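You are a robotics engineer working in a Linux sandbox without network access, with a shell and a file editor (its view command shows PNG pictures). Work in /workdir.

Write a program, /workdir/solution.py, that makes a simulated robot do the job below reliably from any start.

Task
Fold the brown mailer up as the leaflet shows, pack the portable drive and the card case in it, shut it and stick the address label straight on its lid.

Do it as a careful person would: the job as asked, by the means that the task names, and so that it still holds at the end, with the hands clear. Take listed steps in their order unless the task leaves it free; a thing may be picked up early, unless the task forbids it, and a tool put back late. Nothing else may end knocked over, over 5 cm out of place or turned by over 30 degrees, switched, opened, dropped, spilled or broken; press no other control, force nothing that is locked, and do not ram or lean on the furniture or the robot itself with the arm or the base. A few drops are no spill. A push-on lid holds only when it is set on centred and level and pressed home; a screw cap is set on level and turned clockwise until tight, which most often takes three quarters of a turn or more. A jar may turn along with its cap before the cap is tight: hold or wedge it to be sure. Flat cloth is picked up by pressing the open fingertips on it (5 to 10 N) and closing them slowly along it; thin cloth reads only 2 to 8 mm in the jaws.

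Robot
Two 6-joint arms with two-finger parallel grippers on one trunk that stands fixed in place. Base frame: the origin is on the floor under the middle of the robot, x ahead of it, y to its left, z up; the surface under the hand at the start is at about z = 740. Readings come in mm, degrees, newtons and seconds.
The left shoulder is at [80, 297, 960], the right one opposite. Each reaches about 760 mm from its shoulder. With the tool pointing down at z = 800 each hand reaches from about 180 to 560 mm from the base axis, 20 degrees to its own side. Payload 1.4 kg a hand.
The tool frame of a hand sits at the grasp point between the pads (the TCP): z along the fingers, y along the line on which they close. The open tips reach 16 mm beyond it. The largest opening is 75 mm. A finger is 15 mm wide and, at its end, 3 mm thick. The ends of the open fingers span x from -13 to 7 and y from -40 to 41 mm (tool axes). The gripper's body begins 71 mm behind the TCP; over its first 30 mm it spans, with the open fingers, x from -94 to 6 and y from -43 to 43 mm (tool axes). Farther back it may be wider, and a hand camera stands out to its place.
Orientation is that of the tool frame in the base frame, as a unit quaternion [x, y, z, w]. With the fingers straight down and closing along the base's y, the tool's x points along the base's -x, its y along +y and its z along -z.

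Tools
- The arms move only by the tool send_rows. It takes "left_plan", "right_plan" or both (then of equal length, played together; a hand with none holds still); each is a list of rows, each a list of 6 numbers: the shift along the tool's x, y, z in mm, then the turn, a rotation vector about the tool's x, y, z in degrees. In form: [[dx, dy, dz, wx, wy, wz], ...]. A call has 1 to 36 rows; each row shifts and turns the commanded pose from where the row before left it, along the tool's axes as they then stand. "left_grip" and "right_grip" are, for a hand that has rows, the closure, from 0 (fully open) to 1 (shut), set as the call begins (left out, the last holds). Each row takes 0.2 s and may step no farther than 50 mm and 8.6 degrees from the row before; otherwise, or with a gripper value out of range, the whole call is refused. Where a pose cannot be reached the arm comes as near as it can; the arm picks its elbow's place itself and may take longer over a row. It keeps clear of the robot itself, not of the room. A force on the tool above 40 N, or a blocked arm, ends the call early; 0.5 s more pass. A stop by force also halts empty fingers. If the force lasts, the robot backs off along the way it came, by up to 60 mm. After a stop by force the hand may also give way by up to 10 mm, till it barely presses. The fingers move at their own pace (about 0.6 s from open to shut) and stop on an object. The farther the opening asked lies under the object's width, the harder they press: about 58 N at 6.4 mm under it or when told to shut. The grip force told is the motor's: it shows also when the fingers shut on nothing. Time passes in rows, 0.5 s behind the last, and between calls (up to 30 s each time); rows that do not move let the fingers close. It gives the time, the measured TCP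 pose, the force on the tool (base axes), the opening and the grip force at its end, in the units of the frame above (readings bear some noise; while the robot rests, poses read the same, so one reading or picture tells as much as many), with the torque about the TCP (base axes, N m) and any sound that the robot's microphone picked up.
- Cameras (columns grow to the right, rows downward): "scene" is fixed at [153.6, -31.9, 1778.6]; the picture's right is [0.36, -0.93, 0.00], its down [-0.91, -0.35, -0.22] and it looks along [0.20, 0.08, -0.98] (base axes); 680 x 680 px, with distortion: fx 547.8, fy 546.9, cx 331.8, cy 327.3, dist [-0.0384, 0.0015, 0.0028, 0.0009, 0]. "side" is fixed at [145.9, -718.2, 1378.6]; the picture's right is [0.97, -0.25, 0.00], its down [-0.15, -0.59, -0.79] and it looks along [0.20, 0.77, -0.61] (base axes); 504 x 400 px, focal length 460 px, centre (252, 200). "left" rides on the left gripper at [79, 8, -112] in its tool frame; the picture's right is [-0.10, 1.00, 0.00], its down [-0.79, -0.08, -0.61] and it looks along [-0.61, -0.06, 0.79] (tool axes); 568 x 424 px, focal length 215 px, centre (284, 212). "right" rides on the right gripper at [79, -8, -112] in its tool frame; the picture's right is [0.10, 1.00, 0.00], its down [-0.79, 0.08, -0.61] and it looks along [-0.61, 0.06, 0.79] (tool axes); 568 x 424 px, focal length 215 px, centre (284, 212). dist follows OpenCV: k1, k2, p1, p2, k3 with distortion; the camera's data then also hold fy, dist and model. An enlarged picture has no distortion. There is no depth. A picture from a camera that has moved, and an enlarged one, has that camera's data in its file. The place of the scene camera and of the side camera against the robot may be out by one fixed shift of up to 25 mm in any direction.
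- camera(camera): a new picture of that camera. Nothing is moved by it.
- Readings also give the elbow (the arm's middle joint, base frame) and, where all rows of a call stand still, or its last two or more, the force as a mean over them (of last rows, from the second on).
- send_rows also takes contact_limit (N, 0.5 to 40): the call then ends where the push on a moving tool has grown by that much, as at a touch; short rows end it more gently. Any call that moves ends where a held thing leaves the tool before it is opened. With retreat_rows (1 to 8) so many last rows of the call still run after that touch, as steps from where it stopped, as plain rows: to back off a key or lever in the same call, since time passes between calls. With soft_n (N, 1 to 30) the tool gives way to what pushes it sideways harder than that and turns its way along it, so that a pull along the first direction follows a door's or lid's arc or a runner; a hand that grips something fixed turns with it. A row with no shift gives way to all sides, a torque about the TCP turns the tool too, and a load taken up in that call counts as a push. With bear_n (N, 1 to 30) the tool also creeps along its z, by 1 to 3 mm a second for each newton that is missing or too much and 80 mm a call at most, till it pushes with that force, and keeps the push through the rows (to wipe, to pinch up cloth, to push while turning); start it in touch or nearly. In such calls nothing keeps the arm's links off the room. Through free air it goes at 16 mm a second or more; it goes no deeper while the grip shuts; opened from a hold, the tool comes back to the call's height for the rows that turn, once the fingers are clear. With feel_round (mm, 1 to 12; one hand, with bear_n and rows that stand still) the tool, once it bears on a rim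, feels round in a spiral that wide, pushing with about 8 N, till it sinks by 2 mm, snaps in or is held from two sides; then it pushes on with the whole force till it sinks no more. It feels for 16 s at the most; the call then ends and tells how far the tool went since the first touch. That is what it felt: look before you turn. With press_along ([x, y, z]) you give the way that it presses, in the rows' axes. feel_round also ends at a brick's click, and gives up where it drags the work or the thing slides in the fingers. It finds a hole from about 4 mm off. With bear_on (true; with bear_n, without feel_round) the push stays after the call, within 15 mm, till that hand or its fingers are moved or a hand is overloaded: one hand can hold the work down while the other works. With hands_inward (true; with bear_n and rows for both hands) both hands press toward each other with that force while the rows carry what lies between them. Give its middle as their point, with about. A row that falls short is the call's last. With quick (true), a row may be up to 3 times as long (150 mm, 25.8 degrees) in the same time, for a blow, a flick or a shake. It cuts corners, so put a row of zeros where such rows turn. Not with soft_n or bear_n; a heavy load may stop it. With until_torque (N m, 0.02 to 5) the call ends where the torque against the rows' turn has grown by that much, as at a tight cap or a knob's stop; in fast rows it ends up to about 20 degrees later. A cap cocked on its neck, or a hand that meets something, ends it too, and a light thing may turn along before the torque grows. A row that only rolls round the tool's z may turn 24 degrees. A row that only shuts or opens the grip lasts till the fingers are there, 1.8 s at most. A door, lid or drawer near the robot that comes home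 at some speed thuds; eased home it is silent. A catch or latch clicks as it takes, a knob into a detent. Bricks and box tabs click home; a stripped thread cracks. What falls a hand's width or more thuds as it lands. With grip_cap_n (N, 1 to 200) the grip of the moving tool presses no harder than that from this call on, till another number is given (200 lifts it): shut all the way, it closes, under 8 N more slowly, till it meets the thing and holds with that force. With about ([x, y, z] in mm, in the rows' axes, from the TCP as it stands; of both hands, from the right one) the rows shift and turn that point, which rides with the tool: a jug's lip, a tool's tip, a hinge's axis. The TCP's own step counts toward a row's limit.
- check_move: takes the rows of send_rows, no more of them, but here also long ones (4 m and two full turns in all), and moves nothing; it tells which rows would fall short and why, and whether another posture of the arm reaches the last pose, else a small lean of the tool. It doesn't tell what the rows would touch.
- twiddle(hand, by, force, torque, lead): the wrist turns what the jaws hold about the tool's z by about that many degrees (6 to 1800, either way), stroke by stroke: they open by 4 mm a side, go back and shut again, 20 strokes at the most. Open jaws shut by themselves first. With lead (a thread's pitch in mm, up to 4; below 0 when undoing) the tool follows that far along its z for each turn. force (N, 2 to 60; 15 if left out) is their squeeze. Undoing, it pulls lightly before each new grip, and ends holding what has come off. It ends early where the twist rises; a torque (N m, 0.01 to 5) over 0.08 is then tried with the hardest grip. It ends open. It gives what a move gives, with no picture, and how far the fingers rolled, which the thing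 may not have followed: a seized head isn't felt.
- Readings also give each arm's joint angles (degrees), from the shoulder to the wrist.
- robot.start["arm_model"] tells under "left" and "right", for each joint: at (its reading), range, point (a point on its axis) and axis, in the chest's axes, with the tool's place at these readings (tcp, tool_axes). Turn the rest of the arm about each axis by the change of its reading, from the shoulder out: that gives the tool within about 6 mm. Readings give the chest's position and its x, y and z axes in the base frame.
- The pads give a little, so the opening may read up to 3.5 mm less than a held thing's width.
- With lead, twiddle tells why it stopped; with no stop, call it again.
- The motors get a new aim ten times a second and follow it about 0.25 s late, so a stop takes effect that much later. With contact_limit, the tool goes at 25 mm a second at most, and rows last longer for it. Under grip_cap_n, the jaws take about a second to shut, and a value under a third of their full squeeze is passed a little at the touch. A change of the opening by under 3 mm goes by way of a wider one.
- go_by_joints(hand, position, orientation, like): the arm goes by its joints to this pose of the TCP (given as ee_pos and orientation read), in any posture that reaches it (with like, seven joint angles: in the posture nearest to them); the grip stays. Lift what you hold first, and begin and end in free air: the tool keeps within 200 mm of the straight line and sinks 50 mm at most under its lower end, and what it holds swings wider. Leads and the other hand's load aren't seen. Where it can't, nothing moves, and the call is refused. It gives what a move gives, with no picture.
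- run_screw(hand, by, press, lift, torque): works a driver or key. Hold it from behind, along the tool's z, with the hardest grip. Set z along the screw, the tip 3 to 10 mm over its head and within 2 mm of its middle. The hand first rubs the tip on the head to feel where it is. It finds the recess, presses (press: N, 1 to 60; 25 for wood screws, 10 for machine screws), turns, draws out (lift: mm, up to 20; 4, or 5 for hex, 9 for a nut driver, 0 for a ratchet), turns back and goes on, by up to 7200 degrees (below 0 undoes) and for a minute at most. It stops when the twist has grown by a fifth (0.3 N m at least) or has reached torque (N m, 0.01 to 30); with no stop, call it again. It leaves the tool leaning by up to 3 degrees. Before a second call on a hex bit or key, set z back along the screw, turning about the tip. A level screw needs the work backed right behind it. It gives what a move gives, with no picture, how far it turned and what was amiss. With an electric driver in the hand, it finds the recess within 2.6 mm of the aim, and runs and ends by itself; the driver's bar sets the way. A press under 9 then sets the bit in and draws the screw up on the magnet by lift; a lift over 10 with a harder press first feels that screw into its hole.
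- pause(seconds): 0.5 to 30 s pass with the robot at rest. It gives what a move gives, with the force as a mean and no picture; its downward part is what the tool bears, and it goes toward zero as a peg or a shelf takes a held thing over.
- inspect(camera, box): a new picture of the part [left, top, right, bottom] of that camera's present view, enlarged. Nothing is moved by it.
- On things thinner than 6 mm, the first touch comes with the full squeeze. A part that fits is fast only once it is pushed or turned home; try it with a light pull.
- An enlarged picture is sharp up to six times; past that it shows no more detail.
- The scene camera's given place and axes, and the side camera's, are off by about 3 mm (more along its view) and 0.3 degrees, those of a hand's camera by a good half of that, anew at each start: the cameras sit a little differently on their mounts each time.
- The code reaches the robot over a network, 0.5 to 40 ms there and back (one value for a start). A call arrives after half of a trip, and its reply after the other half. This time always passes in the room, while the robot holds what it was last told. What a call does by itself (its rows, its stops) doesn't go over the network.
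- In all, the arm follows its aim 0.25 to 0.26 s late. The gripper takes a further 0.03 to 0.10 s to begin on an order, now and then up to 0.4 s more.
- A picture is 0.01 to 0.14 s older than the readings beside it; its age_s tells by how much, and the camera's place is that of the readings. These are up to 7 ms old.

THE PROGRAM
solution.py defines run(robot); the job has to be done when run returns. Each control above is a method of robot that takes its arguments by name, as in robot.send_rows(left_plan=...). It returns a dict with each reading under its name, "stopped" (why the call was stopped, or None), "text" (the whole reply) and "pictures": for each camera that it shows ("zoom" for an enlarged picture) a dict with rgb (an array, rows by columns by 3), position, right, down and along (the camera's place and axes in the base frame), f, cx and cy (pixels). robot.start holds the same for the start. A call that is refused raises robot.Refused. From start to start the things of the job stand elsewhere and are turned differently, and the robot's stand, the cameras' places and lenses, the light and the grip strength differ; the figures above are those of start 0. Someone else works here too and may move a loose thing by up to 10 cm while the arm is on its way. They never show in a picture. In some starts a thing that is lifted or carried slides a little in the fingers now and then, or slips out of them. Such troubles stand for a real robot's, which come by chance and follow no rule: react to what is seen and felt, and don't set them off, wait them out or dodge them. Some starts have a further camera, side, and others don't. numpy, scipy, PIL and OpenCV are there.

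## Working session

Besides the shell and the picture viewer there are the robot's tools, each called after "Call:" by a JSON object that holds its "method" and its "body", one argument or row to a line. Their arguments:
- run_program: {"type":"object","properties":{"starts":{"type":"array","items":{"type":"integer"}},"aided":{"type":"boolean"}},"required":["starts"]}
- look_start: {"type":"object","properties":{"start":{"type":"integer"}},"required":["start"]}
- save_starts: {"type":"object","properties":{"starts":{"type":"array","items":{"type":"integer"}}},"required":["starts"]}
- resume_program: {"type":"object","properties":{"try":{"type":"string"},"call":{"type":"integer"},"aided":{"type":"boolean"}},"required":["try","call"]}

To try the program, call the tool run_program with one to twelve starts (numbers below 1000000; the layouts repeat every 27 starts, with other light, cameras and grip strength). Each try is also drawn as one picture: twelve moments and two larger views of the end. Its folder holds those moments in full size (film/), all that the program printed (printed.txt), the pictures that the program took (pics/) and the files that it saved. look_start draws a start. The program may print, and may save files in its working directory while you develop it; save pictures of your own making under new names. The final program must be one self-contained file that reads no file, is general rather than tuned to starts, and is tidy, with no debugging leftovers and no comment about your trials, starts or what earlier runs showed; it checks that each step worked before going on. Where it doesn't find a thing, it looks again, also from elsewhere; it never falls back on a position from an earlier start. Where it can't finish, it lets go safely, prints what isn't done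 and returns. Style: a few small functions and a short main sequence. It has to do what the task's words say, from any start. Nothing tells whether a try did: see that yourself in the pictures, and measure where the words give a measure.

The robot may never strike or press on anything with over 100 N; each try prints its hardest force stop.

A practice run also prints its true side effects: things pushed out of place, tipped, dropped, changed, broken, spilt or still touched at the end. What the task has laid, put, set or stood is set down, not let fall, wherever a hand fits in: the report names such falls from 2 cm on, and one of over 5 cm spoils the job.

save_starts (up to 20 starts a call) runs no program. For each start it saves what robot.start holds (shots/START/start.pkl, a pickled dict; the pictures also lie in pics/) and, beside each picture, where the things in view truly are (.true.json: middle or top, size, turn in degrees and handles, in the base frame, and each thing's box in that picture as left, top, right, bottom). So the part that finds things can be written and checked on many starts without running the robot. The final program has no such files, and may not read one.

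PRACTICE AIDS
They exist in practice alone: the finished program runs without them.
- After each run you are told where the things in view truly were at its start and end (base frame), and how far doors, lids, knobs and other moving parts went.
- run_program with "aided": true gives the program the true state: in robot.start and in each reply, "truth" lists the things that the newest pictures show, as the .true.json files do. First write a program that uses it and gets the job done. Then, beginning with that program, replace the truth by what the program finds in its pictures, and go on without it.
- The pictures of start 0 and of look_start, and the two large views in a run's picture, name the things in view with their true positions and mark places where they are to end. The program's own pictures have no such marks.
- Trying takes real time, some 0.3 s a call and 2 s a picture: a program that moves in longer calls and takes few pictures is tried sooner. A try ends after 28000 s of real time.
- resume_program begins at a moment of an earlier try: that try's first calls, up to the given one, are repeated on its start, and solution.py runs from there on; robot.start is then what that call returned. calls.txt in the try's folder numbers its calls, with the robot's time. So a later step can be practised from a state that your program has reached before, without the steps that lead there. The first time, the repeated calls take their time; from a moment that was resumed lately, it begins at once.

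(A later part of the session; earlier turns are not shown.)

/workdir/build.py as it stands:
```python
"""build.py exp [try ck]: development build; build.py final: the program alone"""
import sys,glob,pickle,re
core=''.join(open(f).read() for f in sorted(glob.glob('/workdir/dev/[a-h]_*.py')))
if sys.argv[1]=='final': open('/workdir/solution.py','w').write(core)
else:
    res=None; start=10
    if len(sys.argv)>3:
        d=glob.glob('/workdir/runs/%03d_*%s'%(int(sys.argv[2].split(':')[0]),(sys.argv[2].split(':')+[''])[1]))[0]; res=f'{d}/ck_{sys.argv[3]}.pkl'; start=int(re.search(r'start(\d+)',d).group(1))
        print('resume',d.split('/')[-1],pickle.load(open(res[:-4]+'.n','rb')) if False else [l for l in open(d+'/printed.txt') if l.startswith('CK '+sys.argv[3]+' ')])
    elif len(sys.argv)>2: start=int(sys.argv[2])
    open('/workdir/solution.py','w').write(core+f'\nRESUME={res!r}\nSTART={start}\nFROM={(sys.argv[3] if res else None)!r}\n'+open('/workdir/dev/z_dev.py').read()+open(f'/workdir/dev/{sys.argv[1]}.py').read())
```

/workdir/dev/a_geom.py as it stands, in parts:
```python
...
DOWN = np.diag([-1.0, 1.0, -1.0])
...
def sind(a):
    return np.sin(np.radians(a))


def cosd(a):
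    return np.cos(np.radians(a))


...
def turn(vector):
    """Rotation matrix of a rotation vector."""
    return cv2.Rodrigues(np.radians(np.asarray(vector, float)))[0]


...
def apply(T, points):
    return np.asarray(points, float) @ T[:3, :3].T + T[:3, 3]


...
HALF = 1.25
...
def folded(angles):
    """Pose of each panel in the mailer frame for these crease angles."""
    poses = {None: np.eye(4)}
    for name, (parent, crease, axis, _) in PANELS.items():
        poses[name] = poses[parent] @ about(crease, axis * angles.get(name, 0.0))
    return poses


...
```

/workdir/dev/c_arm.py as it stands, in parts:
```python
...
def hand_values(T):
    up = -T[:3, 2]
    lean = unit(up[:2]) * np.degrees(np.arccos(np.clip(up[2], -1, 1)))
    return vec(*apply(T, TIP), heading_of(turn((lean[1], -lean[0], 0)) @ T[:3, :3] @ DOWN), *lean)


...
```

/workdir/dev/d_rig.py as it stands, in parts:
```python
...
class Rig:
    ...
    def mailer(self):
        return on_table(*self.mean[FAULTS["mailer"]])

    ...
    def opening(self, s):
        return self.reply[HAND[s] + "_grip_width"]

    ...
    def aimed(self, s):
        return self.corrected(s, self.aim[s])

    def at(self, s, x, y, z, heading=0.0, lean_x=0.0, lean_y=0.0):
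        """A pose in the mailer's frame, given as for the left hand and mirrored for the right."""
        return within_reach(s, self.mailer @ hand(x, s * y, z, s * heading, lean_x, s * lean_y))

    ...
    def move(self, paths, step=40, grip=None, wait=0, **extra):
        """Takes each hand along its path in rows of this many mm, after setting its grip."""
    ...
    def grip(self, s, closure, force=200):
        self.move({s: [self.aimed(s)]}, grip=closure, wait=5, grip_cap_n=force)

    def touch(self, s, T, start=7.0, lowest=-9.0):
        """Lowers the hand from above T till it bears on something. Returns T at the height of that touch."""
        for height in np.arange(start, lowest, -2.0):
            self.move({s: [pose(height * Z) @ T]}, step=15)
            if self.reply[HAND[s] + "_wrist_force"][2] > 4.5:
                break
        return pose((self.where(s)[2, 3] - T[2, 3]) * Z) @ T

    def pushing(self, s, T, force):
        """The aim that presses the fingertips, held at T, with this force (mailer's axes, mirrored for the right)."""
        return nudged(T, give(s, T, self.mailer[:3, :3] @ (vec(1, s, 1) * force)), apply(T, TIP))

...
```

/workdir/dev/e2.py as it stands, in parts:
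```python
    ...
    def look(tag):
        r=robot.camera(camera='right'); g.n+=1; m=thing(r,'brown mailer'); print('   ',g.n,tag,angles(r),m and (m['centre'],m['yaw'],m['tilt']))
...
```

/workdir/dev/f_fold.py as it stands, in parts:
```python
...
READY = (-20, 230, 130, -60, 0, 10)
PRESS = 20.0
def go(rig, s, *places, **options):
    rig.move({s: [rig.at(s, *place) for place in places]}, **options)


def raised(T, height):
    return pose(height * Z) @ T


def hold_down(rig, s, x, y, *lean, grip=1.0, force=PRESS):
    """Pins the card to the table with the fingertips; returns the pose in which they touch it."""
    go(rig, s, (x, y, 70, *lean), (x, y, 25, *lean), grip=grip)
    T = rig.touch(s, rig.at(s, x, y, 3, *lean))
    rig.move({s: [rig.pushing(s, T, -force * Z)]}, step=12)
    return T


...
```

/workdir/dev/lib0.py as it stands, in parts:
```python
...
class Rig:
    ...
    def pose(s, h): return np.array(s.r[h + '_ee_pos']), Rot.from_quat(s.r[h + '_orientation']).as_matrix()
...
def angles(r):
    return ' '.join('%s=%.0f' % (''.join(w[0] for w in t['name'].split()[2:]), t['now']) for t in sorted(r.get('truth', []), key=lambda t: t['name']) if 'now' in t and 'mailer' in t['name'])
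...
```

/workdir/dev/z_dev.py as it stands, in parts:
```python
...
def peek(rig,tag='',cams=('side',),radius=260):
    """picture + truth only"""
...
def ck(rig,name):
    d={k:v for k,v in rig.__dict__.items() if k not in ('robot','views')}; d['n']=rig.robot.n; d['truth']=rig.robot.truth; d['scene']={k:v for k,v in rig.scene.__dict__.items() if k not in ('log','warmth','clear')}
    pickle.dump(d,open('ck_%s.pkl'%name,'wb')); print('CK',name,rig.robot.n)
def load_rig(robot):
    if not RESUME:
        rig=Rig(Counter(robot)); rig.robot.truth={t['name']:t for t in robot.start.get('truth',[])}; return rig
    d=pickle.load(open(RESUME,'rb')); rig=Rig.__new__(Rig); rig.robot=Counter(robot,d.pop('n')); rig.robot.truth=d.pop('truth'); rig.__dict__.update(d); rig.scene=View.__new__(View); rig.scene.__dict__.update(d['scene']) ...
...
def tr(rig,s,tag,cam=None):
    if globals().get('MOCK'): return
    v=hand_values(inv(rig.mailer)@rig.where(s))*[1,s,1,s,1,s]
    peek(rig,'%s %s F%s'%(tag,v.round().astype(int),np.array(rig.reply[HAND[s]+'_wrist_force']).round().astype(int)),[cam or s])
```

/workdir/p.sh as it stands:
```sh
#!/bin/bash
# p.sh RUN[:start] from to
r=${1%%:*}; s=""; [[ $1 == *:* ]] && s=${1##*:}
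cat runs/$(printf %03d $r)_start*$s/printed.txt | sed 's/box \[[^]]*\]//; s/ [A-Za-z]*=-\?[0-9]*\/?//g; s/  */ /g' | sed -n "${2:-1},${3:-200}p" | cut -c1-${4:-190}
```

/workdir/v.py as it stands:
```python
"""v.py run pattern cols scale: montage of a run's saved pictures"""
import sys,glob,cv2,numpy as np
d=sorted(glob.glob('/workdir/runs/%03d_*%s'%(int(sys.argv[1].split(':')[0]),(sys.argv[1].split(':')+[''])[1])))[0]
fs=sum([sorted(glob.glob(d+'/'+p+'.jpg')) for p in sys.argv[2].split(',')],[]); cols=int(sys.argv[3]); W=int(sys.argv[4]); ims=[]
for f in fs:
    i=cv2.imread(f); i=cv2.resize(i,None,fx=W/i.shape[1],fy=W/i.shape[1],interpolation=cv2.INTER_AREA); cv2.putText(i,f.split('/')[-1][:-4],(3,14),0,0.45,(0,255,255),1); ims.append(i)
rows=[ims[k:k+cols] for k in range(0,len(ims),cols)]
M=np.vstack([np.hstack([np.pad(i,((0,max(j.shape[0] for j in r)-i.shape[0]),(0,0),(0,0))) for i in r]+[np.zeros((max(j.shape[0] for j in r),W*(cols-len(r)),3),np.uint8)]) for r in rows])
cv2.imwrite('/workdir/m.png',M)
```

Call:
{"method": "resume_program", "body": {
  "try": "045_start10",
  "call": 178,
  "aided": true
}}

```text
start 10: the program ran to its end; ended at 244 s after 36 calls; force stops 0; side effects: rp box is still touched; picture: runs/047_start10/film.png
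truly, at the start (base frame, mm): brown mailer middle [397.0, -44.0, 741.0], turned -90.0 degrees; portable drive middle [362.0, 283.0, 749.0], turned -15.0 degrees; brown mailer inside top [401.0, -44.0, 743.0], turned -90.0 degrees; card case middle [584.0, 210.0, 748.0], turned 147.0 degrees; address label middle [527.0, -394.0, 815.0], turned -88.0 degrees; brown mailer right front ear middle [304.0, -166.0, 741.0], turned to -0.0 degrees (shut 90.0, open 0.0); brown mailer front wall middle [304.0, -44.0, 741.0], turned to 0.0 degrees (shut 90.0, open 0.0); brown mailer right outer wall middle [396.0, -174.0, 741.0], turned to 0.0 degrees (shut 90.0, open 0.0); brown mailer right wall top middle [396.0, -209.0, 741.0], turned to 0.0 degrees (shut 90.0, open 0.0); brown mailer right inner wall middle [395.0, -243.0, 741.0], turned to 0.0 degrees (shut 90.0, open 0.0); brown mailer right back ear middle [488.0, -167.0, 741.0], turned to 0.0 degrees (shut 90.0, open 0.0); brown mailer back wall middle [490.0, -45.0, 741.0], turned to -0.0 degrees (shut 90.0, open 0.0); brown mailer left front ear middle [306.0, 79.0, 741.0], turned to -0.0 degrees (shut 90.0, open 0.0); brown mailer left outer wall middle [397.0, 86.0, 741.0], turned to 0.0 degrees (shut 90.0, open 0.0); brown mailer left wall top middle [397.0, 121.0, 741.0], turned to 0.0 degrees (shut 90.0, open 0.0); brown mailer right lid wing middle [581.0, -156.0, 741.0], turned to 0.0 degrees (shut 90.0, open 0.0)
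truly, at the end (base frame, mm): brown mailer middle [409.0, -57.0, 741.0], turned -94.0 degrees; portable drive middle [362.0, 283.0, 749.0], turned -15.0 degrees; brown mailer inside top [413.0, -57.0, 743.0], turned -94.0 degrees; card case middle [584.0, 210.0, 748.0], turned 147.0 degrees; address label middle [527.0, -394.0, 815.0], turned -88.0 degrees; brown mailer right outer wall middle [401.0, -186.0, 742.0], turned to 0.0 degrees (shut 90.0, open 0.0); brown mailer front wall middle [342.0, -52.0, 772.0], turned to 79.4 degrees (shut 90.0, open 0.0); brown mailer right front ear middle [334.0, -175.0, 771.0], turned to -1.0 degrees (shut 90.0, open 0.0); brown mailer back wall middle [484.0, -62.0, 770.0], turned to 65.2 degrees (shut 90.0, open 0.0); brown mailer right back ear middle [475.0, -184.0, 769.0], turned to -0.6 degrees (shut 90.0, open 0.0); brown mailer right wall top middle [398.0, -221.0, 742.0], turned to -0.1 degrees (shut 90.0, open 0.0); brown mailer left inner wall middle [422.0, 142.0, 742.0], turned to -0.2 degrees (shut 90.0, open 0.0); brown mailer left wall top middle [420.0, 108.0, 742.0], turned to -0.3 degrees (shut 90.0, open 0.0); brown mailer right inner wall middle [396.0, -255.0, 742.0], turned to 0.2 degrees (shut 90.0, open 0.0); brown mailer left front ear middle [375.0, 44.0, 776.0], turned to 82.4 degrees (shut 90.0, open 0.0); brown mailer lid middle [516.0, -64.0, 855.0], turned to 5.8 degrees (shut 90.0, open 0.0)
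truly, parts that move: brown mailer right front ear turns from 90 (shut) to 0 (open) degrees: -0 at the start, -1.1 to -0 on the way, -1 at the end; brown mailer front wall turns from 90 (shut) to 0 (open) degrees: 0 at the start, 0 to 79.5 on the way, 79.4 at the end; brown mailer right outer wall turns from 90 (shut) to 0 (open) degrees: 0 at the start, 0 to 0 on the way, 0 at the end; brown mailer right wall top turns from 90 (shut) to 0 (open) degrees: 0 at the start, -0.1 to 0 on the way, -0.1 at the end; brown mailer right inner wall turns from 90 (shut) to 0 (open) degrees: 0 at the start, 0 to 0.2 on the way, 0.2 at the end; brown mailer right back ear turns from 90 (shut) to 0 (open) degrees: 0 at the start, -0.6 to 0 on the way, -0.6 at the end; brown mailer back wall turns from 90 (shut) to 0 (open) degrees: -0 at the start, -0 to 65.2 on the way, 65.2 at the end; brown mailer left front ear turns from 90 (shut) to 0 (open) degrees: -0 at the start, -0 to 82.4 on the way, 82.4 at the end
191 look[1, 'scene'] q0.91 box[408 -57  -4] true 409 -56 741 -4 t0 front=80/80 back=65/65 lid=6/6 feL=80/82 beL=85/? wL=21/?
201 5 [ -2 210  14   1 -20  14] F[ 1  5 -1]  true 409 -57 741 -4 t0 feL=80/82
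203 10 [ -2 210  26   0 -20  14] F[-1  3 -1]  true 409 -57 741 -4 t0 oL=2/5 tL=1/4 iL=1/4
205 20 [ -2 205  46   0 -20  14] F[-1  4 -1]  true 409 -57 741 -4 t0 oL=5/9 tL=4/9 iL=4/8
207 32 [  0 187  69   0 -20  16] F[ 0  0 -1]  true 409 -57 741 -4 t0 oL=9/0 tL=9/-0 iL=8/-0
209 45 [ -2 172  87   0 -20  15] F[-1  1  0]  true 409 -57 741 -4 t0 
211 60 [ -1 148 103   0 -20  14] F[-1  1 -1]  true 409 -57 741 -4 t0 
214 look[1, 'scene'] q0.87 box[407 -57  -4] true 409 -57 741 -4 t0 front=80/79 back=65/65 lid=6/6 feL=82/82 beL=85/? wL=21/?
CK scooped 214
```

```bash
cd /workdir; ./p.sh 47 1 14; python3 v.py 47 'r*sidez,r2[4-9]*_1' 4 380
```

```text
191 look[1, 'scene'] q0.91 box[408 -57 -4] true 409 -56 741 -4 t0 front=80/80 back=65/65 lid=6/6 feL=80/82
201 5 [ -2 210 14 1 -20 14] F[ 1 5 -1] true 409 -57 741 -4 t0 feL=80/82
203 10 [ -2 210 26 0 -20 14] F[-1 3 -1] true 409 -57 741 -4 t0 oL=2/5 tL=1/4 iL=1/4
205 20 [ -2 205 46 0 -20 14] F[-1 4 -1] true 409 -57 741 -4 t0 oL=5/9 tL=4/9 iL=4/8
207 32 [ 0 187 69 0 -20 16] F[ 0 0 -1] true 409 -57 741 -4 t0 oL=9/0 tL=9/-0 iL=8/-0
209 45 [ -2 172 87 0 -20 15] F[-1 1 0] true 409 -57 741 -4 t0 
211 60 [ -1 148 103 0 -20 14] F[-1 1 -1] true 409 -57 741 -4 t0 
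214 look[1, 'scene'] q0.87 box[407 -57 -4] true 409 -57 741 -4 t0 front=80/79 back=65/65 lid=6/6 feL=82/82
CK scooped 214Traceback (most recent call last):
  File "/workdir/v.py", line 8, in <module>
    M=np.vstack([np.hstack([np.pad(i,((0,max(j.shape[0] for j in r)-i.shape[0]),(0,0),(0,0))) for i in r]+[np.zeros((max(j.shape[0] for j in r),W*(cols-len(r)),3),np.uint8)]) for r in rows])
    return _nx.concatenate(arrs, 0, dtype=dtype, casting=casting)
           ~~~~~~~~~~~~~~~^^^^^^^^^^^^^^^^^^^^^^^^^^^^^^^^^^^^^^^
ValueError: need at least one array to concatenate
```

View /workdir/m.png

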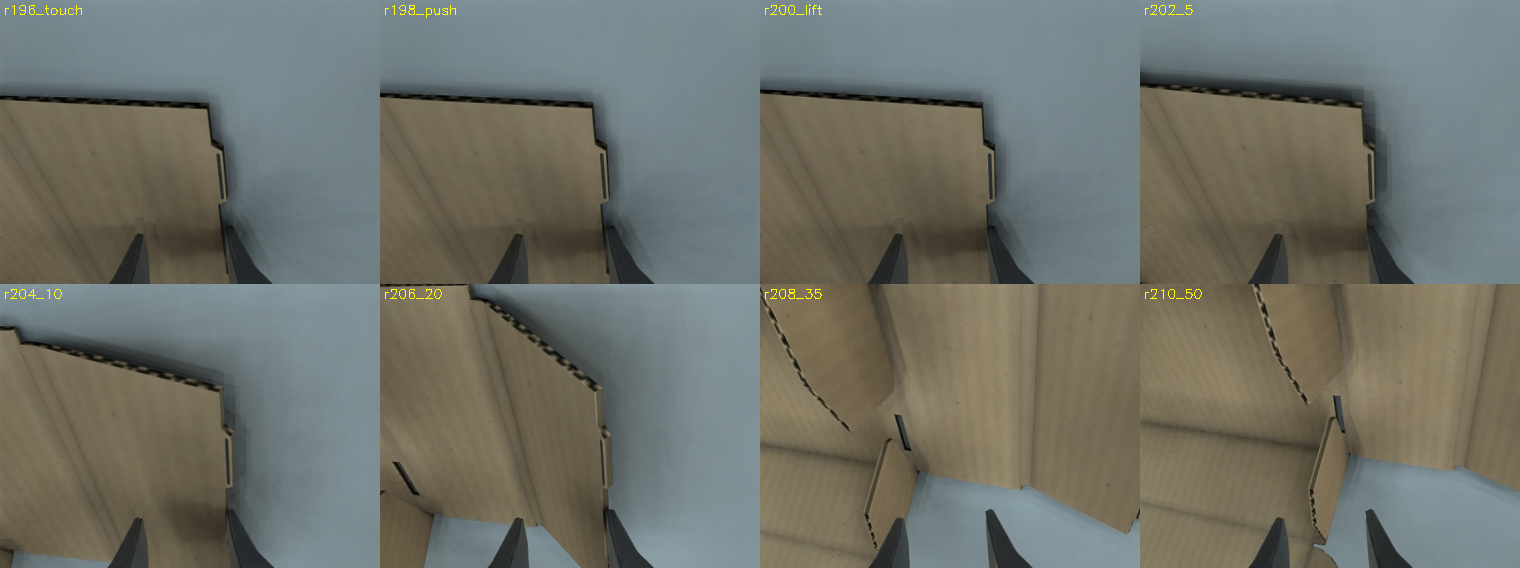

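```bash
cd /workdir; cat > dev/x7.py <<'E'
def side(s,outer,rolled): return folded({('outer',s):outer,('top',s):rolled/2,('inner',s):rolled/2})['inner',s]
def raise_side(rig, s, pin, push=9):
    def pad(angle, out=0.0, up=0.0):
        place = (0, 165 + 63.3 * cosd(angle) + out, 63.3 * sind(angle) + up)
        return rig.at(s, *place, 0, -20, 14) @ pose((0, -15 * s, 0))
    def pinch(outer,rolled):
        return rig.mailer@side(s,outer,rolled)@pose((0,218*s,HALF),turn(Z*20*s)@turn(-X*90*s)@DOWN)
    rig.move({s: [pad(0, 6, 100), pad(0, 6, 20)]}, grip=0.6)
    level = (rig.touch(s, pad(0, 6, 2)) - pad(0, 6))[2, 3]
    rig.move({s: [rig.pushing(s, pad(0, 0, level), (0, -push, -4))], -s: [rig.pushing(-s, pin, (0, -push / 2, -PRESS))]}, step=8)
    rig.move({s: [rig.pushing(s, pad(0, 0, level + 4), (0, -push, 0))]}, step=1.5)
    for a,f,up in ((10,8,0),(20,6,0),(35,4,-2),(50,2.5,-7),(62,1.5,-14),(72,1,-20)):
        rig.move({s: [rig.pushing(s, pad(a, 0, level+up), (0, -f, 0))],-s: [rig.pushing(-s, pin, (0, -f / 2, -PRESS))]}, step=4); tr(rig,s,str(a))
    rig.move({s:[pinch(5,70)]},step=8,grip=1,grip_cap_n=15,wait=4); tr(rig,s,'pinched w%.1f'%rig.opening(s))
    for a in ((25,52),(45,35),(65,22),(85,12),(95,10)): rig.move({s:[pinch(*a)]},step=12); tr(rig,s,str(a))
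    rig.move({s:[pinch(70,20),pinch(46,30)]},step=12); rig.grip(s,0.6); rig.move({s:[rig.aimed(s)@pose((0,0,-60))]})
def roll(rig,s):
    def finger(outer,th,w,ly,push=0):
        T=side(s,outer,th)
        p=apply(T,(0,s*216,HALF-2.5))*[1,s,1]
        return rig.pushing(s,rig.at(s,*p,0,-25,ly),T[:3,2]*[1,s,1]*push)@pose((0,s*(w/2+1.25),0))
    T=finger(36,22,70,30)
    rig.move({s:[raised(pose(rig.mailer[:3,1]*25*s)@T,70),T]},grip=1-70/75,grip_cap_n=200); tr(rig,s,'beside')
    for a in ((46,30,70,30),(65,38,70,22),(85,45,70,15,1),(92,60,70,15,2),(92,75,68,15,2),(92,90,62,12,2),(90,105,57,10),(90,120,52,8),(90,135,44,5),(90,150,34,3),(90,165,22,1),(90,180,10,0)):
        rig.move({s:[finger(*a)]},step=10,grip=1-a[2]/75,grip_cap_n=200); tr(rig,s,str(a[1]),s)
    rig.grip(s,1); tr(rig,s,'squeezed w%.1f'%rig.opening(s)); ck(rig,'squeezed')
    rig.grip(s,0.6); rig.move({s:[rig.aimed(s)@pose((0,0,-90))]})
def run(robot):
    rig=load_rig(robot); s=1
    go(rig,s,READY); go(rig,-s,(-30,150,130,0,-25,25))
    pin=hold_down(rig,-s,0,45,0,-28,25)
    rig.look([s,'scene'])
    raise_side(rig,s,pin)
    rig.look([s,'scene'],bent=[('outer',s),('top',s),('inner',s)],guesses=({('outer',s):45,('top',s):15,('inner',s):15},{})); ck(rig,'raised')
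    if rig.angles['outer',s]<15: return
    roll(rig,s)
    rig.look([s,'scene'],bent=['front','back'],guesses=({('outer',s):90,('top',s):90,('inner',s):90,('front ear',s):90,('back ear',s):90,'front':85,'back':85},)); ck(rig,'rolled')
    peek(rig,'end',['sidez'])
E
python3 build.py x7 45 fe; python3 dev/mock.py; python3 - <<'E'
exec(open('/workdir/dev/design.py').read())
print(hand_values(folded({('outer',1):5,('top',1):35,('inner',1):35})['inner',1]@pose((0,218,HALF),turn(Z*20)@turn(-X*90)@DOWN)))
E
```

```text
resume 045_start10 ['CK fe 178\n']
CK raised 202
CK squeezed 216
CK rolled 218
mock ok: 53 s, 40 calls
[  5.5 175.2  44.8   2.7 -20.2  14.4]
```

```bash
cd /workdir; ls; ls dev; wc -l dev/*.py
```

```text
build.py
cal.pkl
dev
geo.py
m.png
m2.png
mont.py
p.sh
pics
rect.py
runs
shots
show.py
solution.py
start0
t.py
tab.py
v.py
a_geom.py
b_see.py
c_arm.py
d_rig.py
design.py
e1.py
e2.py
e3.py
e3b.py
e4.py
e5.py
e6.py
f_fold.py
lib0.py
mock.py
util.py
x1.py
x2.py
x3.py
x4.py
x5.py
x6.py
x7.py
z_dev.py
  167 dev/a_geom.py
  109 dev/b_see.py
  125 dev/c_arm.py
  149 dev/d_rig.py
   93 dev/design.py
   11 dev/e1.py
   22 dev/e2.py
   34 dev/e3.py
   15 dev/e3b.py
   23 dev/e4.py
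   21 dev/e5.py
   23 dev/e6.py
   67 dev/f_fold.py
   70 dev/lib0.py
   41 dev/mock.py
   34 dev/util.py
   21 dev/x1.py
   23 dev/x2.py
   23 dev/x3.py
   15 dev/x4.py
   35 dev/x5.py
   52 dev/x6.py
   38 dev/x7.py
   82 dev/z_dev.py
 1293 total
```

```bash
cd /workdir; cat dev/a_geom.py dev/b_see.py
```

```text
"""Folds a roll-end mailer, packs it, shuts it and labels it. Units: mm, degrees, newtons."""
from itertools import accumulate, product

import cv2
import numpy as np
from scipy.linalg import block_diag
from scipy.spatial.transform import Rotation

# ---------------------------------------------------------------- frames

X, Y, Z = np.eye(3)
TABLE = 740.0
SIDE = {"left": 1, "right": -1}
HAND = {1: "left", -1: "right"}
DOWN = np.diag([-1.0, 1.0, -1.0])


def vec(*values):
    return np.array(values, float)


def unit(v):
    return v / np.maximum(np.linalg.norm(v, axis=-1, keepdims=True), 1e-9)


def sind(a):
    return np.sin(np.radians(a))


def cosd(a):
    return np.cos(np.radians(a))


def wrap(a, period=360.0):
    return (a + period / 2) % period - period / 2


def turn(vector):
    """Rotation matrix of a rotation vector."""
    return cv2.Rodrigues(np.radians(np.asarray(vector, float)))[0]


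def turn_of(R):
    return np.degrees(Rotation.from_matrix(R[:3, :3]).as_rotvec())


def pose(p=(0, 0, 0), R=np.eye(3)):
    T = np.eye(4)
    T[:3, :3], T[:3, 3] = R, p
    return T


def inv(T):
    return pose(-T[:3, :3].T @ T[:3, 3], T[:3, :3].T)


def apply(T, points):
    return np.asarray(points, float) @ T[:3, :3].T + T[:3, 3]


def about(point, vector):
    R = turn(vector)
    return pose(point - R @ point, R)


def on_table(x, y, heading):
    return pose((x, y, TABLE), turn(Z * heading))


def heading_of(T):
    return np.degrees(np.arctan2(T[1, 0], T[0, 0]))


# ---------------------------------------------------------------- the mailer's pattern
# Mailer frame: origin under the middle of the floor, x toward the lid, y to the left, z up.

HALF = 1.25
DEPTH, WIDTH, HEIGHT = 61.5, 98.3, 63.0
EAR, WING, LID = 95.0, 87.2, 120.0


def mirrored(half):
    return half + [(x, -y) for x, y in half[::-1]]


def pattern():
    """Each panel's parent, a point on its crease, the crease's axis and its outline when flat."""
    panels = {
        "floor": (None, (0, 0), X, mirrored([(-DEPTH, WIDTH), (DEPTH, WIDTH)])),
        "front": ("floor", (-DEPTH, 0), Y,
                  mirrored([(-113, 0.1), (-116, 7.5), (-123.7, 10.5), (-123.7, EAR), (-DEPTH, EAR)])),
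        "back": ("floor", (DEPTH, 0), -Y, mirrored([(DEPTH, EAR), (124.6, EAR)])),
        "lid": ("back", (124.6, 0), -Y, mirrored([(124.6, WING), (244.6, WING)])),
        "flap": ("lid", (244.6, 0), -Y,
                 mirrored([(244.6, 83), (279, 83), (287.5, 81.3), (294.6, 76.6), (299.3, 69.4), (301, 61)])),
    }
    ear = [(64.5, EAR), (64.5, 147.5), (68.3, 151.5), (106, 151.5), (119.5, 126), (121.7, EAR)]
    wing = [(127.5, WING), (128.6, 95), (133, 104.5), (140, 114), (150, 123), (162, 131.5), (178, 141.2),
            (218.6, 141.2), (238, WING)]

    def strip(*half):
        return list(half) + [(-x, y) for x, y in half[::-1]]

    sided = {
        "front ear": ("front", EAR, [(-x, y) for x, y in ear]),
        "back ear": ("back", EAR, ear),
        "wing": ("lid", WING, wing),
        "outer": ("floor", WIDTH, strip((61, WIDTH), (62.7, 104), (62.7, 161.3))),
        "top": ("outer", 161.3, strip((58.5, 161.3), (58.3, 168))),
        "inner": ("top", 168, strip((58.3, 168), (55.3, 228.3), (44, 228.3), (42, 231.5), (22, 231.5), (20, 228.3))),
    }
    for s in (1, -1):
        for name, (parent, crease, outline) in sided.items():
            panels[name, s] = (parent if parent in panels else (parent, s), (0, s * crease), s * X,
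                               [(x, s * y) for x, y in outline])
    return {name: (parent, vec(*crease, HALF), axis, np.array([(x, y, HALF) for x, y in outline]))
            for name, (parent, crease, axis, outline) in panels.items()}


PANELS = pattern()


def folded(angles):
    """Pose of each panel in the mailer frame for these crease angles."""
    poses = {None: np.eye(4)}
    for name, (parent, crease, axis, _) in PANELS.items():
        poses[name] = poses[parent] @ about(crease, axis * angles.get(name, 0.0))
    return poses


def inside(outline, points):
    a, b = outline[:, None, :2], np.roll(outline, 1, 0)[:, None, :2]
    x, y = points[:, 0], points[:, 1]
    spans = (a[..., 1] > y) != (b[..., 1] > y)
    cut = a[..., 0] + (y - a[..., 1]) * (b[..., 0] - a[..., 0]) / (b[..., 1] - a[..., 1] + 1e-12)
    return (spans & (x < cut)).sum(0) % 2 == 1


def rim_samples(outline, spacing=5.0):
    """Points along an outline, and the outward direction at each."""
    ahead = np.roll(outline, -1, 0)
    sense = np.sign(np.cross(outline, ahead)[:, 2].sum())
    points, outward = [], []
    for a, b in zip(outline, ahead):
        n = int(np.linalg.norm(b - a) / spacing)
        points += [a + (b - a) * (i + 0.5) / n for i in range(n)]
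        outward += [sense * np.cross(unit(b - a), Z)] * n
    return np.array(points), np.array(outward)


RIMS = {name: rim_samples(panel[3]) for name, panel in PANELS.items()}


def covered(poses, eye, points, before=np.inf, skip=None):
    """Which rays from the eye through the points meet a panel (with before: that far ahead of the point)."""
    hit = np.zeros(len(points), bool)
    reach = np.linalg.norm(points - eye, axis=1)
    for name, panel in PANELS.items():
        if name != skip:
            T = inv(poses[name])
            e, p = apply(T, eye), apply(T, points)
            t = (HALF - e[2]) / (p[:, 2] - e[2] + 1e-9)
            near = (t > 0) & (((1 - t) * reach > before) | np.isinf(before))
            hit |= near & inside(panel[3], e + t[:, None] * (p - e))
    return hit


# ---------------------------------------------------------------- pictures

class View:
    """A picture with its camera; self.T places the camera in the base frame."""

    def __init__(self, picture):
        self.rgb = picture["rgb"]
        axes = np.stack([picture["right"], picture["down"], picture["along"]], 1)
        self.T = pose(picture["position"], Rotation.from_matrix(axes).as_matrix())
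        self.f = vec(picture["f"], picture.get("fy", picture["f"]))
        self.centre = vec(picture["cx"], picture["cy"]) - 0.5
        self.dist = picture.get("dist", np.zeros(5))
        self.log = np.log(cv2.GaussianBlur(self.rgb.astype(np.float32), (0, 0), 0.7) + 6)
        self.warmth = self.log[..., 0] - self.log[..., 2]
        self.clear = np.ones(self.rgb.shape[:2], np.float32)

    def pixels(self, seen):
        """Pixels of points given in the camera's own frame."""
        x, y = (seen[..., i] / np.maximum(seen[..., 2], 1.0) for i in (0, 1))
        k1, k2, p1, p2, k3 = self.dist
        r = np.minimum(x * x + y * y, 2.0)
        gain = 1 + k1 * r + k2 * r ** 2 + k3 * r ** 3
        bent = [x * gain + 2 * p1 * x * y + p2 * (r + 2 * x * x), y * gain + p1 * (r + 2 * y * y) + 2 * p2 * x * y]
        return np.stack(bent, -1) * self.f + self.centre

    def project(self, points):
        return self.pixels(apply(inv(self.T), points))

    def hide(self, parts, margin):
        """Marks the pixels that these convex parts cover as not to be trusted."""
        for part in parts:
            seen = apply(inv(self.T), part)
            if (seen[:, 2] > 20).sum() > 2:
                hull = cv2.convexHull(np.clip(self.pixels(seen[seen[:, 2] > 20]), -5e3, 5e3).astype(np.int32))
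                cv2.fillConvexPoly(self.clear, hull, 0)
                cv2.polylines(self.clear, [hull], True, 0, 2 * margin)

    def sample(self, image, pixels):
        grid = np.clip(pixels, -1e4, 1e4).astype(np.float32)
        return cv2.remap(image, grid[..., 0], grid[..., 1], cv2.INTER_LINEAR, borderValue=0)


def outline_points(angles, eye):
    """The points of the mailer's outline as seen from the eye: (panel, points when flat, outward directions)."""
    poses, parts = folded(angles), []
    for name, (points, outward) in RIMS.items():
        T = poses[name]
        rays = unit(points - apply(inv(T), eye))
        across = unit(np.cross(rays, np.cross(Z, outward)))
        across *= np.sign(np.sum(across * outward, 1))[:, None]
        edge = points + HALF * np.sign(across[:, 2:]) * Z
        free = ~covered(poses, eye, apply(T, edge + 4 * across))
        free &= covered(poses, eye, apply(T, edge - 4 * across))
        if free.any():
            parts.append((name, edge[free], across[free]))
    return parts


def place_parts(parts, angles, offset=0.0):
    poses = folded(angles)
    return np.vstack([apply(poses[name], edge + offset * across) for name, edge, across in parts])


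def find_edges(view, at, normal, span):
    """Along each normal: how far off the step from card to no card lies, and whether there is one."""
    steps = np.arange(-span - 2, span + 2.01, 0.5)
    line = at[:, None] + steps[:, None] * normal[:, None]
    profile = view.sample(view.warmth, line)
    drop = profile[:, :-8] - profile[:, 8:]
    drop[(drop > 1.3)] = 0
    best = np.argmax(drop * (1 - 0.3 * np.abs(steps[4:-4]) / span), 1)
    rows = np.arange(len(at))[:, None]
    window = profile[rows, best[:, None] + np.arange(9)]
    slope = np.maximum(window[:, :-1] - window[:, 1:], 0) ** 2 + 1e-12
    shift = steps[best] + 0.25 + 0.5 * (slope @ np.arange(8)) / slope.sum(1)
    visible = view.sample(view.clear, line).min(1) > 0.99
    return shift, visible & (drop[rows[:, 0], best] > 0.2), visible


def fit_outline(views, model, prior, spans, start):
    """Fits model(x) -> (the mailer's pose in each camera, crease angles) to the outline; x has mean 0 and this prior.

    Returns x, its covariance and the share of the outline in view that was found where the model has it."""
    x, firmness = np.array(start, float), np.linalg.inv(prior)
    for span in spans:
        places, angles = model(x)
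        matches, in_view = [], 0
        for view, T in zip(views, places):
            parts = outline_points(angles, inv(T)[:3, 3])
            at = view.pixels(apply(T, place_parts(parts, angles)))
            normal = unit(view.pixels(apply(T, place_parts(parts, angles, 1.0))) - at)
            shift, good, visible = find_edges(view, at, normal, span)
            matches.append((view, parts, good, normal, np.sum(at * normal, 1) + shift))
            in_view += visible.sum()

        def misses(y):
            places, angles = model(y)
            return np.concatenate([(np.sum(v.pixels(apply(T, place_parts(parts, angles))) * normal, 1) - aim)[good]
                                   for (v, parts, good, normal, aim), T in zip(matches, places)])

        miss = misses(x)
        J = np.stack([(misses(x + 0.1 * d) - miss) / 0.1 for d in np.eye(len(x))], 1)
        step = np.zeros(len(x))
        for scale in (span / 2, span / 3, span / 4, span / 4):
            weight = 0.5 / (1 + ((miss + J @ step) / scale) ** 2) ** 2
            information = J.T @ (weight[:, None] * J) + firmness
            step = -np.linalg.solve(information, J.T @ (weight * miss) + firmness @ x)
        x = x + step
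    return x, np.linalg.inv(information), np.sum(np.abs(miss + J @ step) < 1.2) / max(in_view, 20)
```

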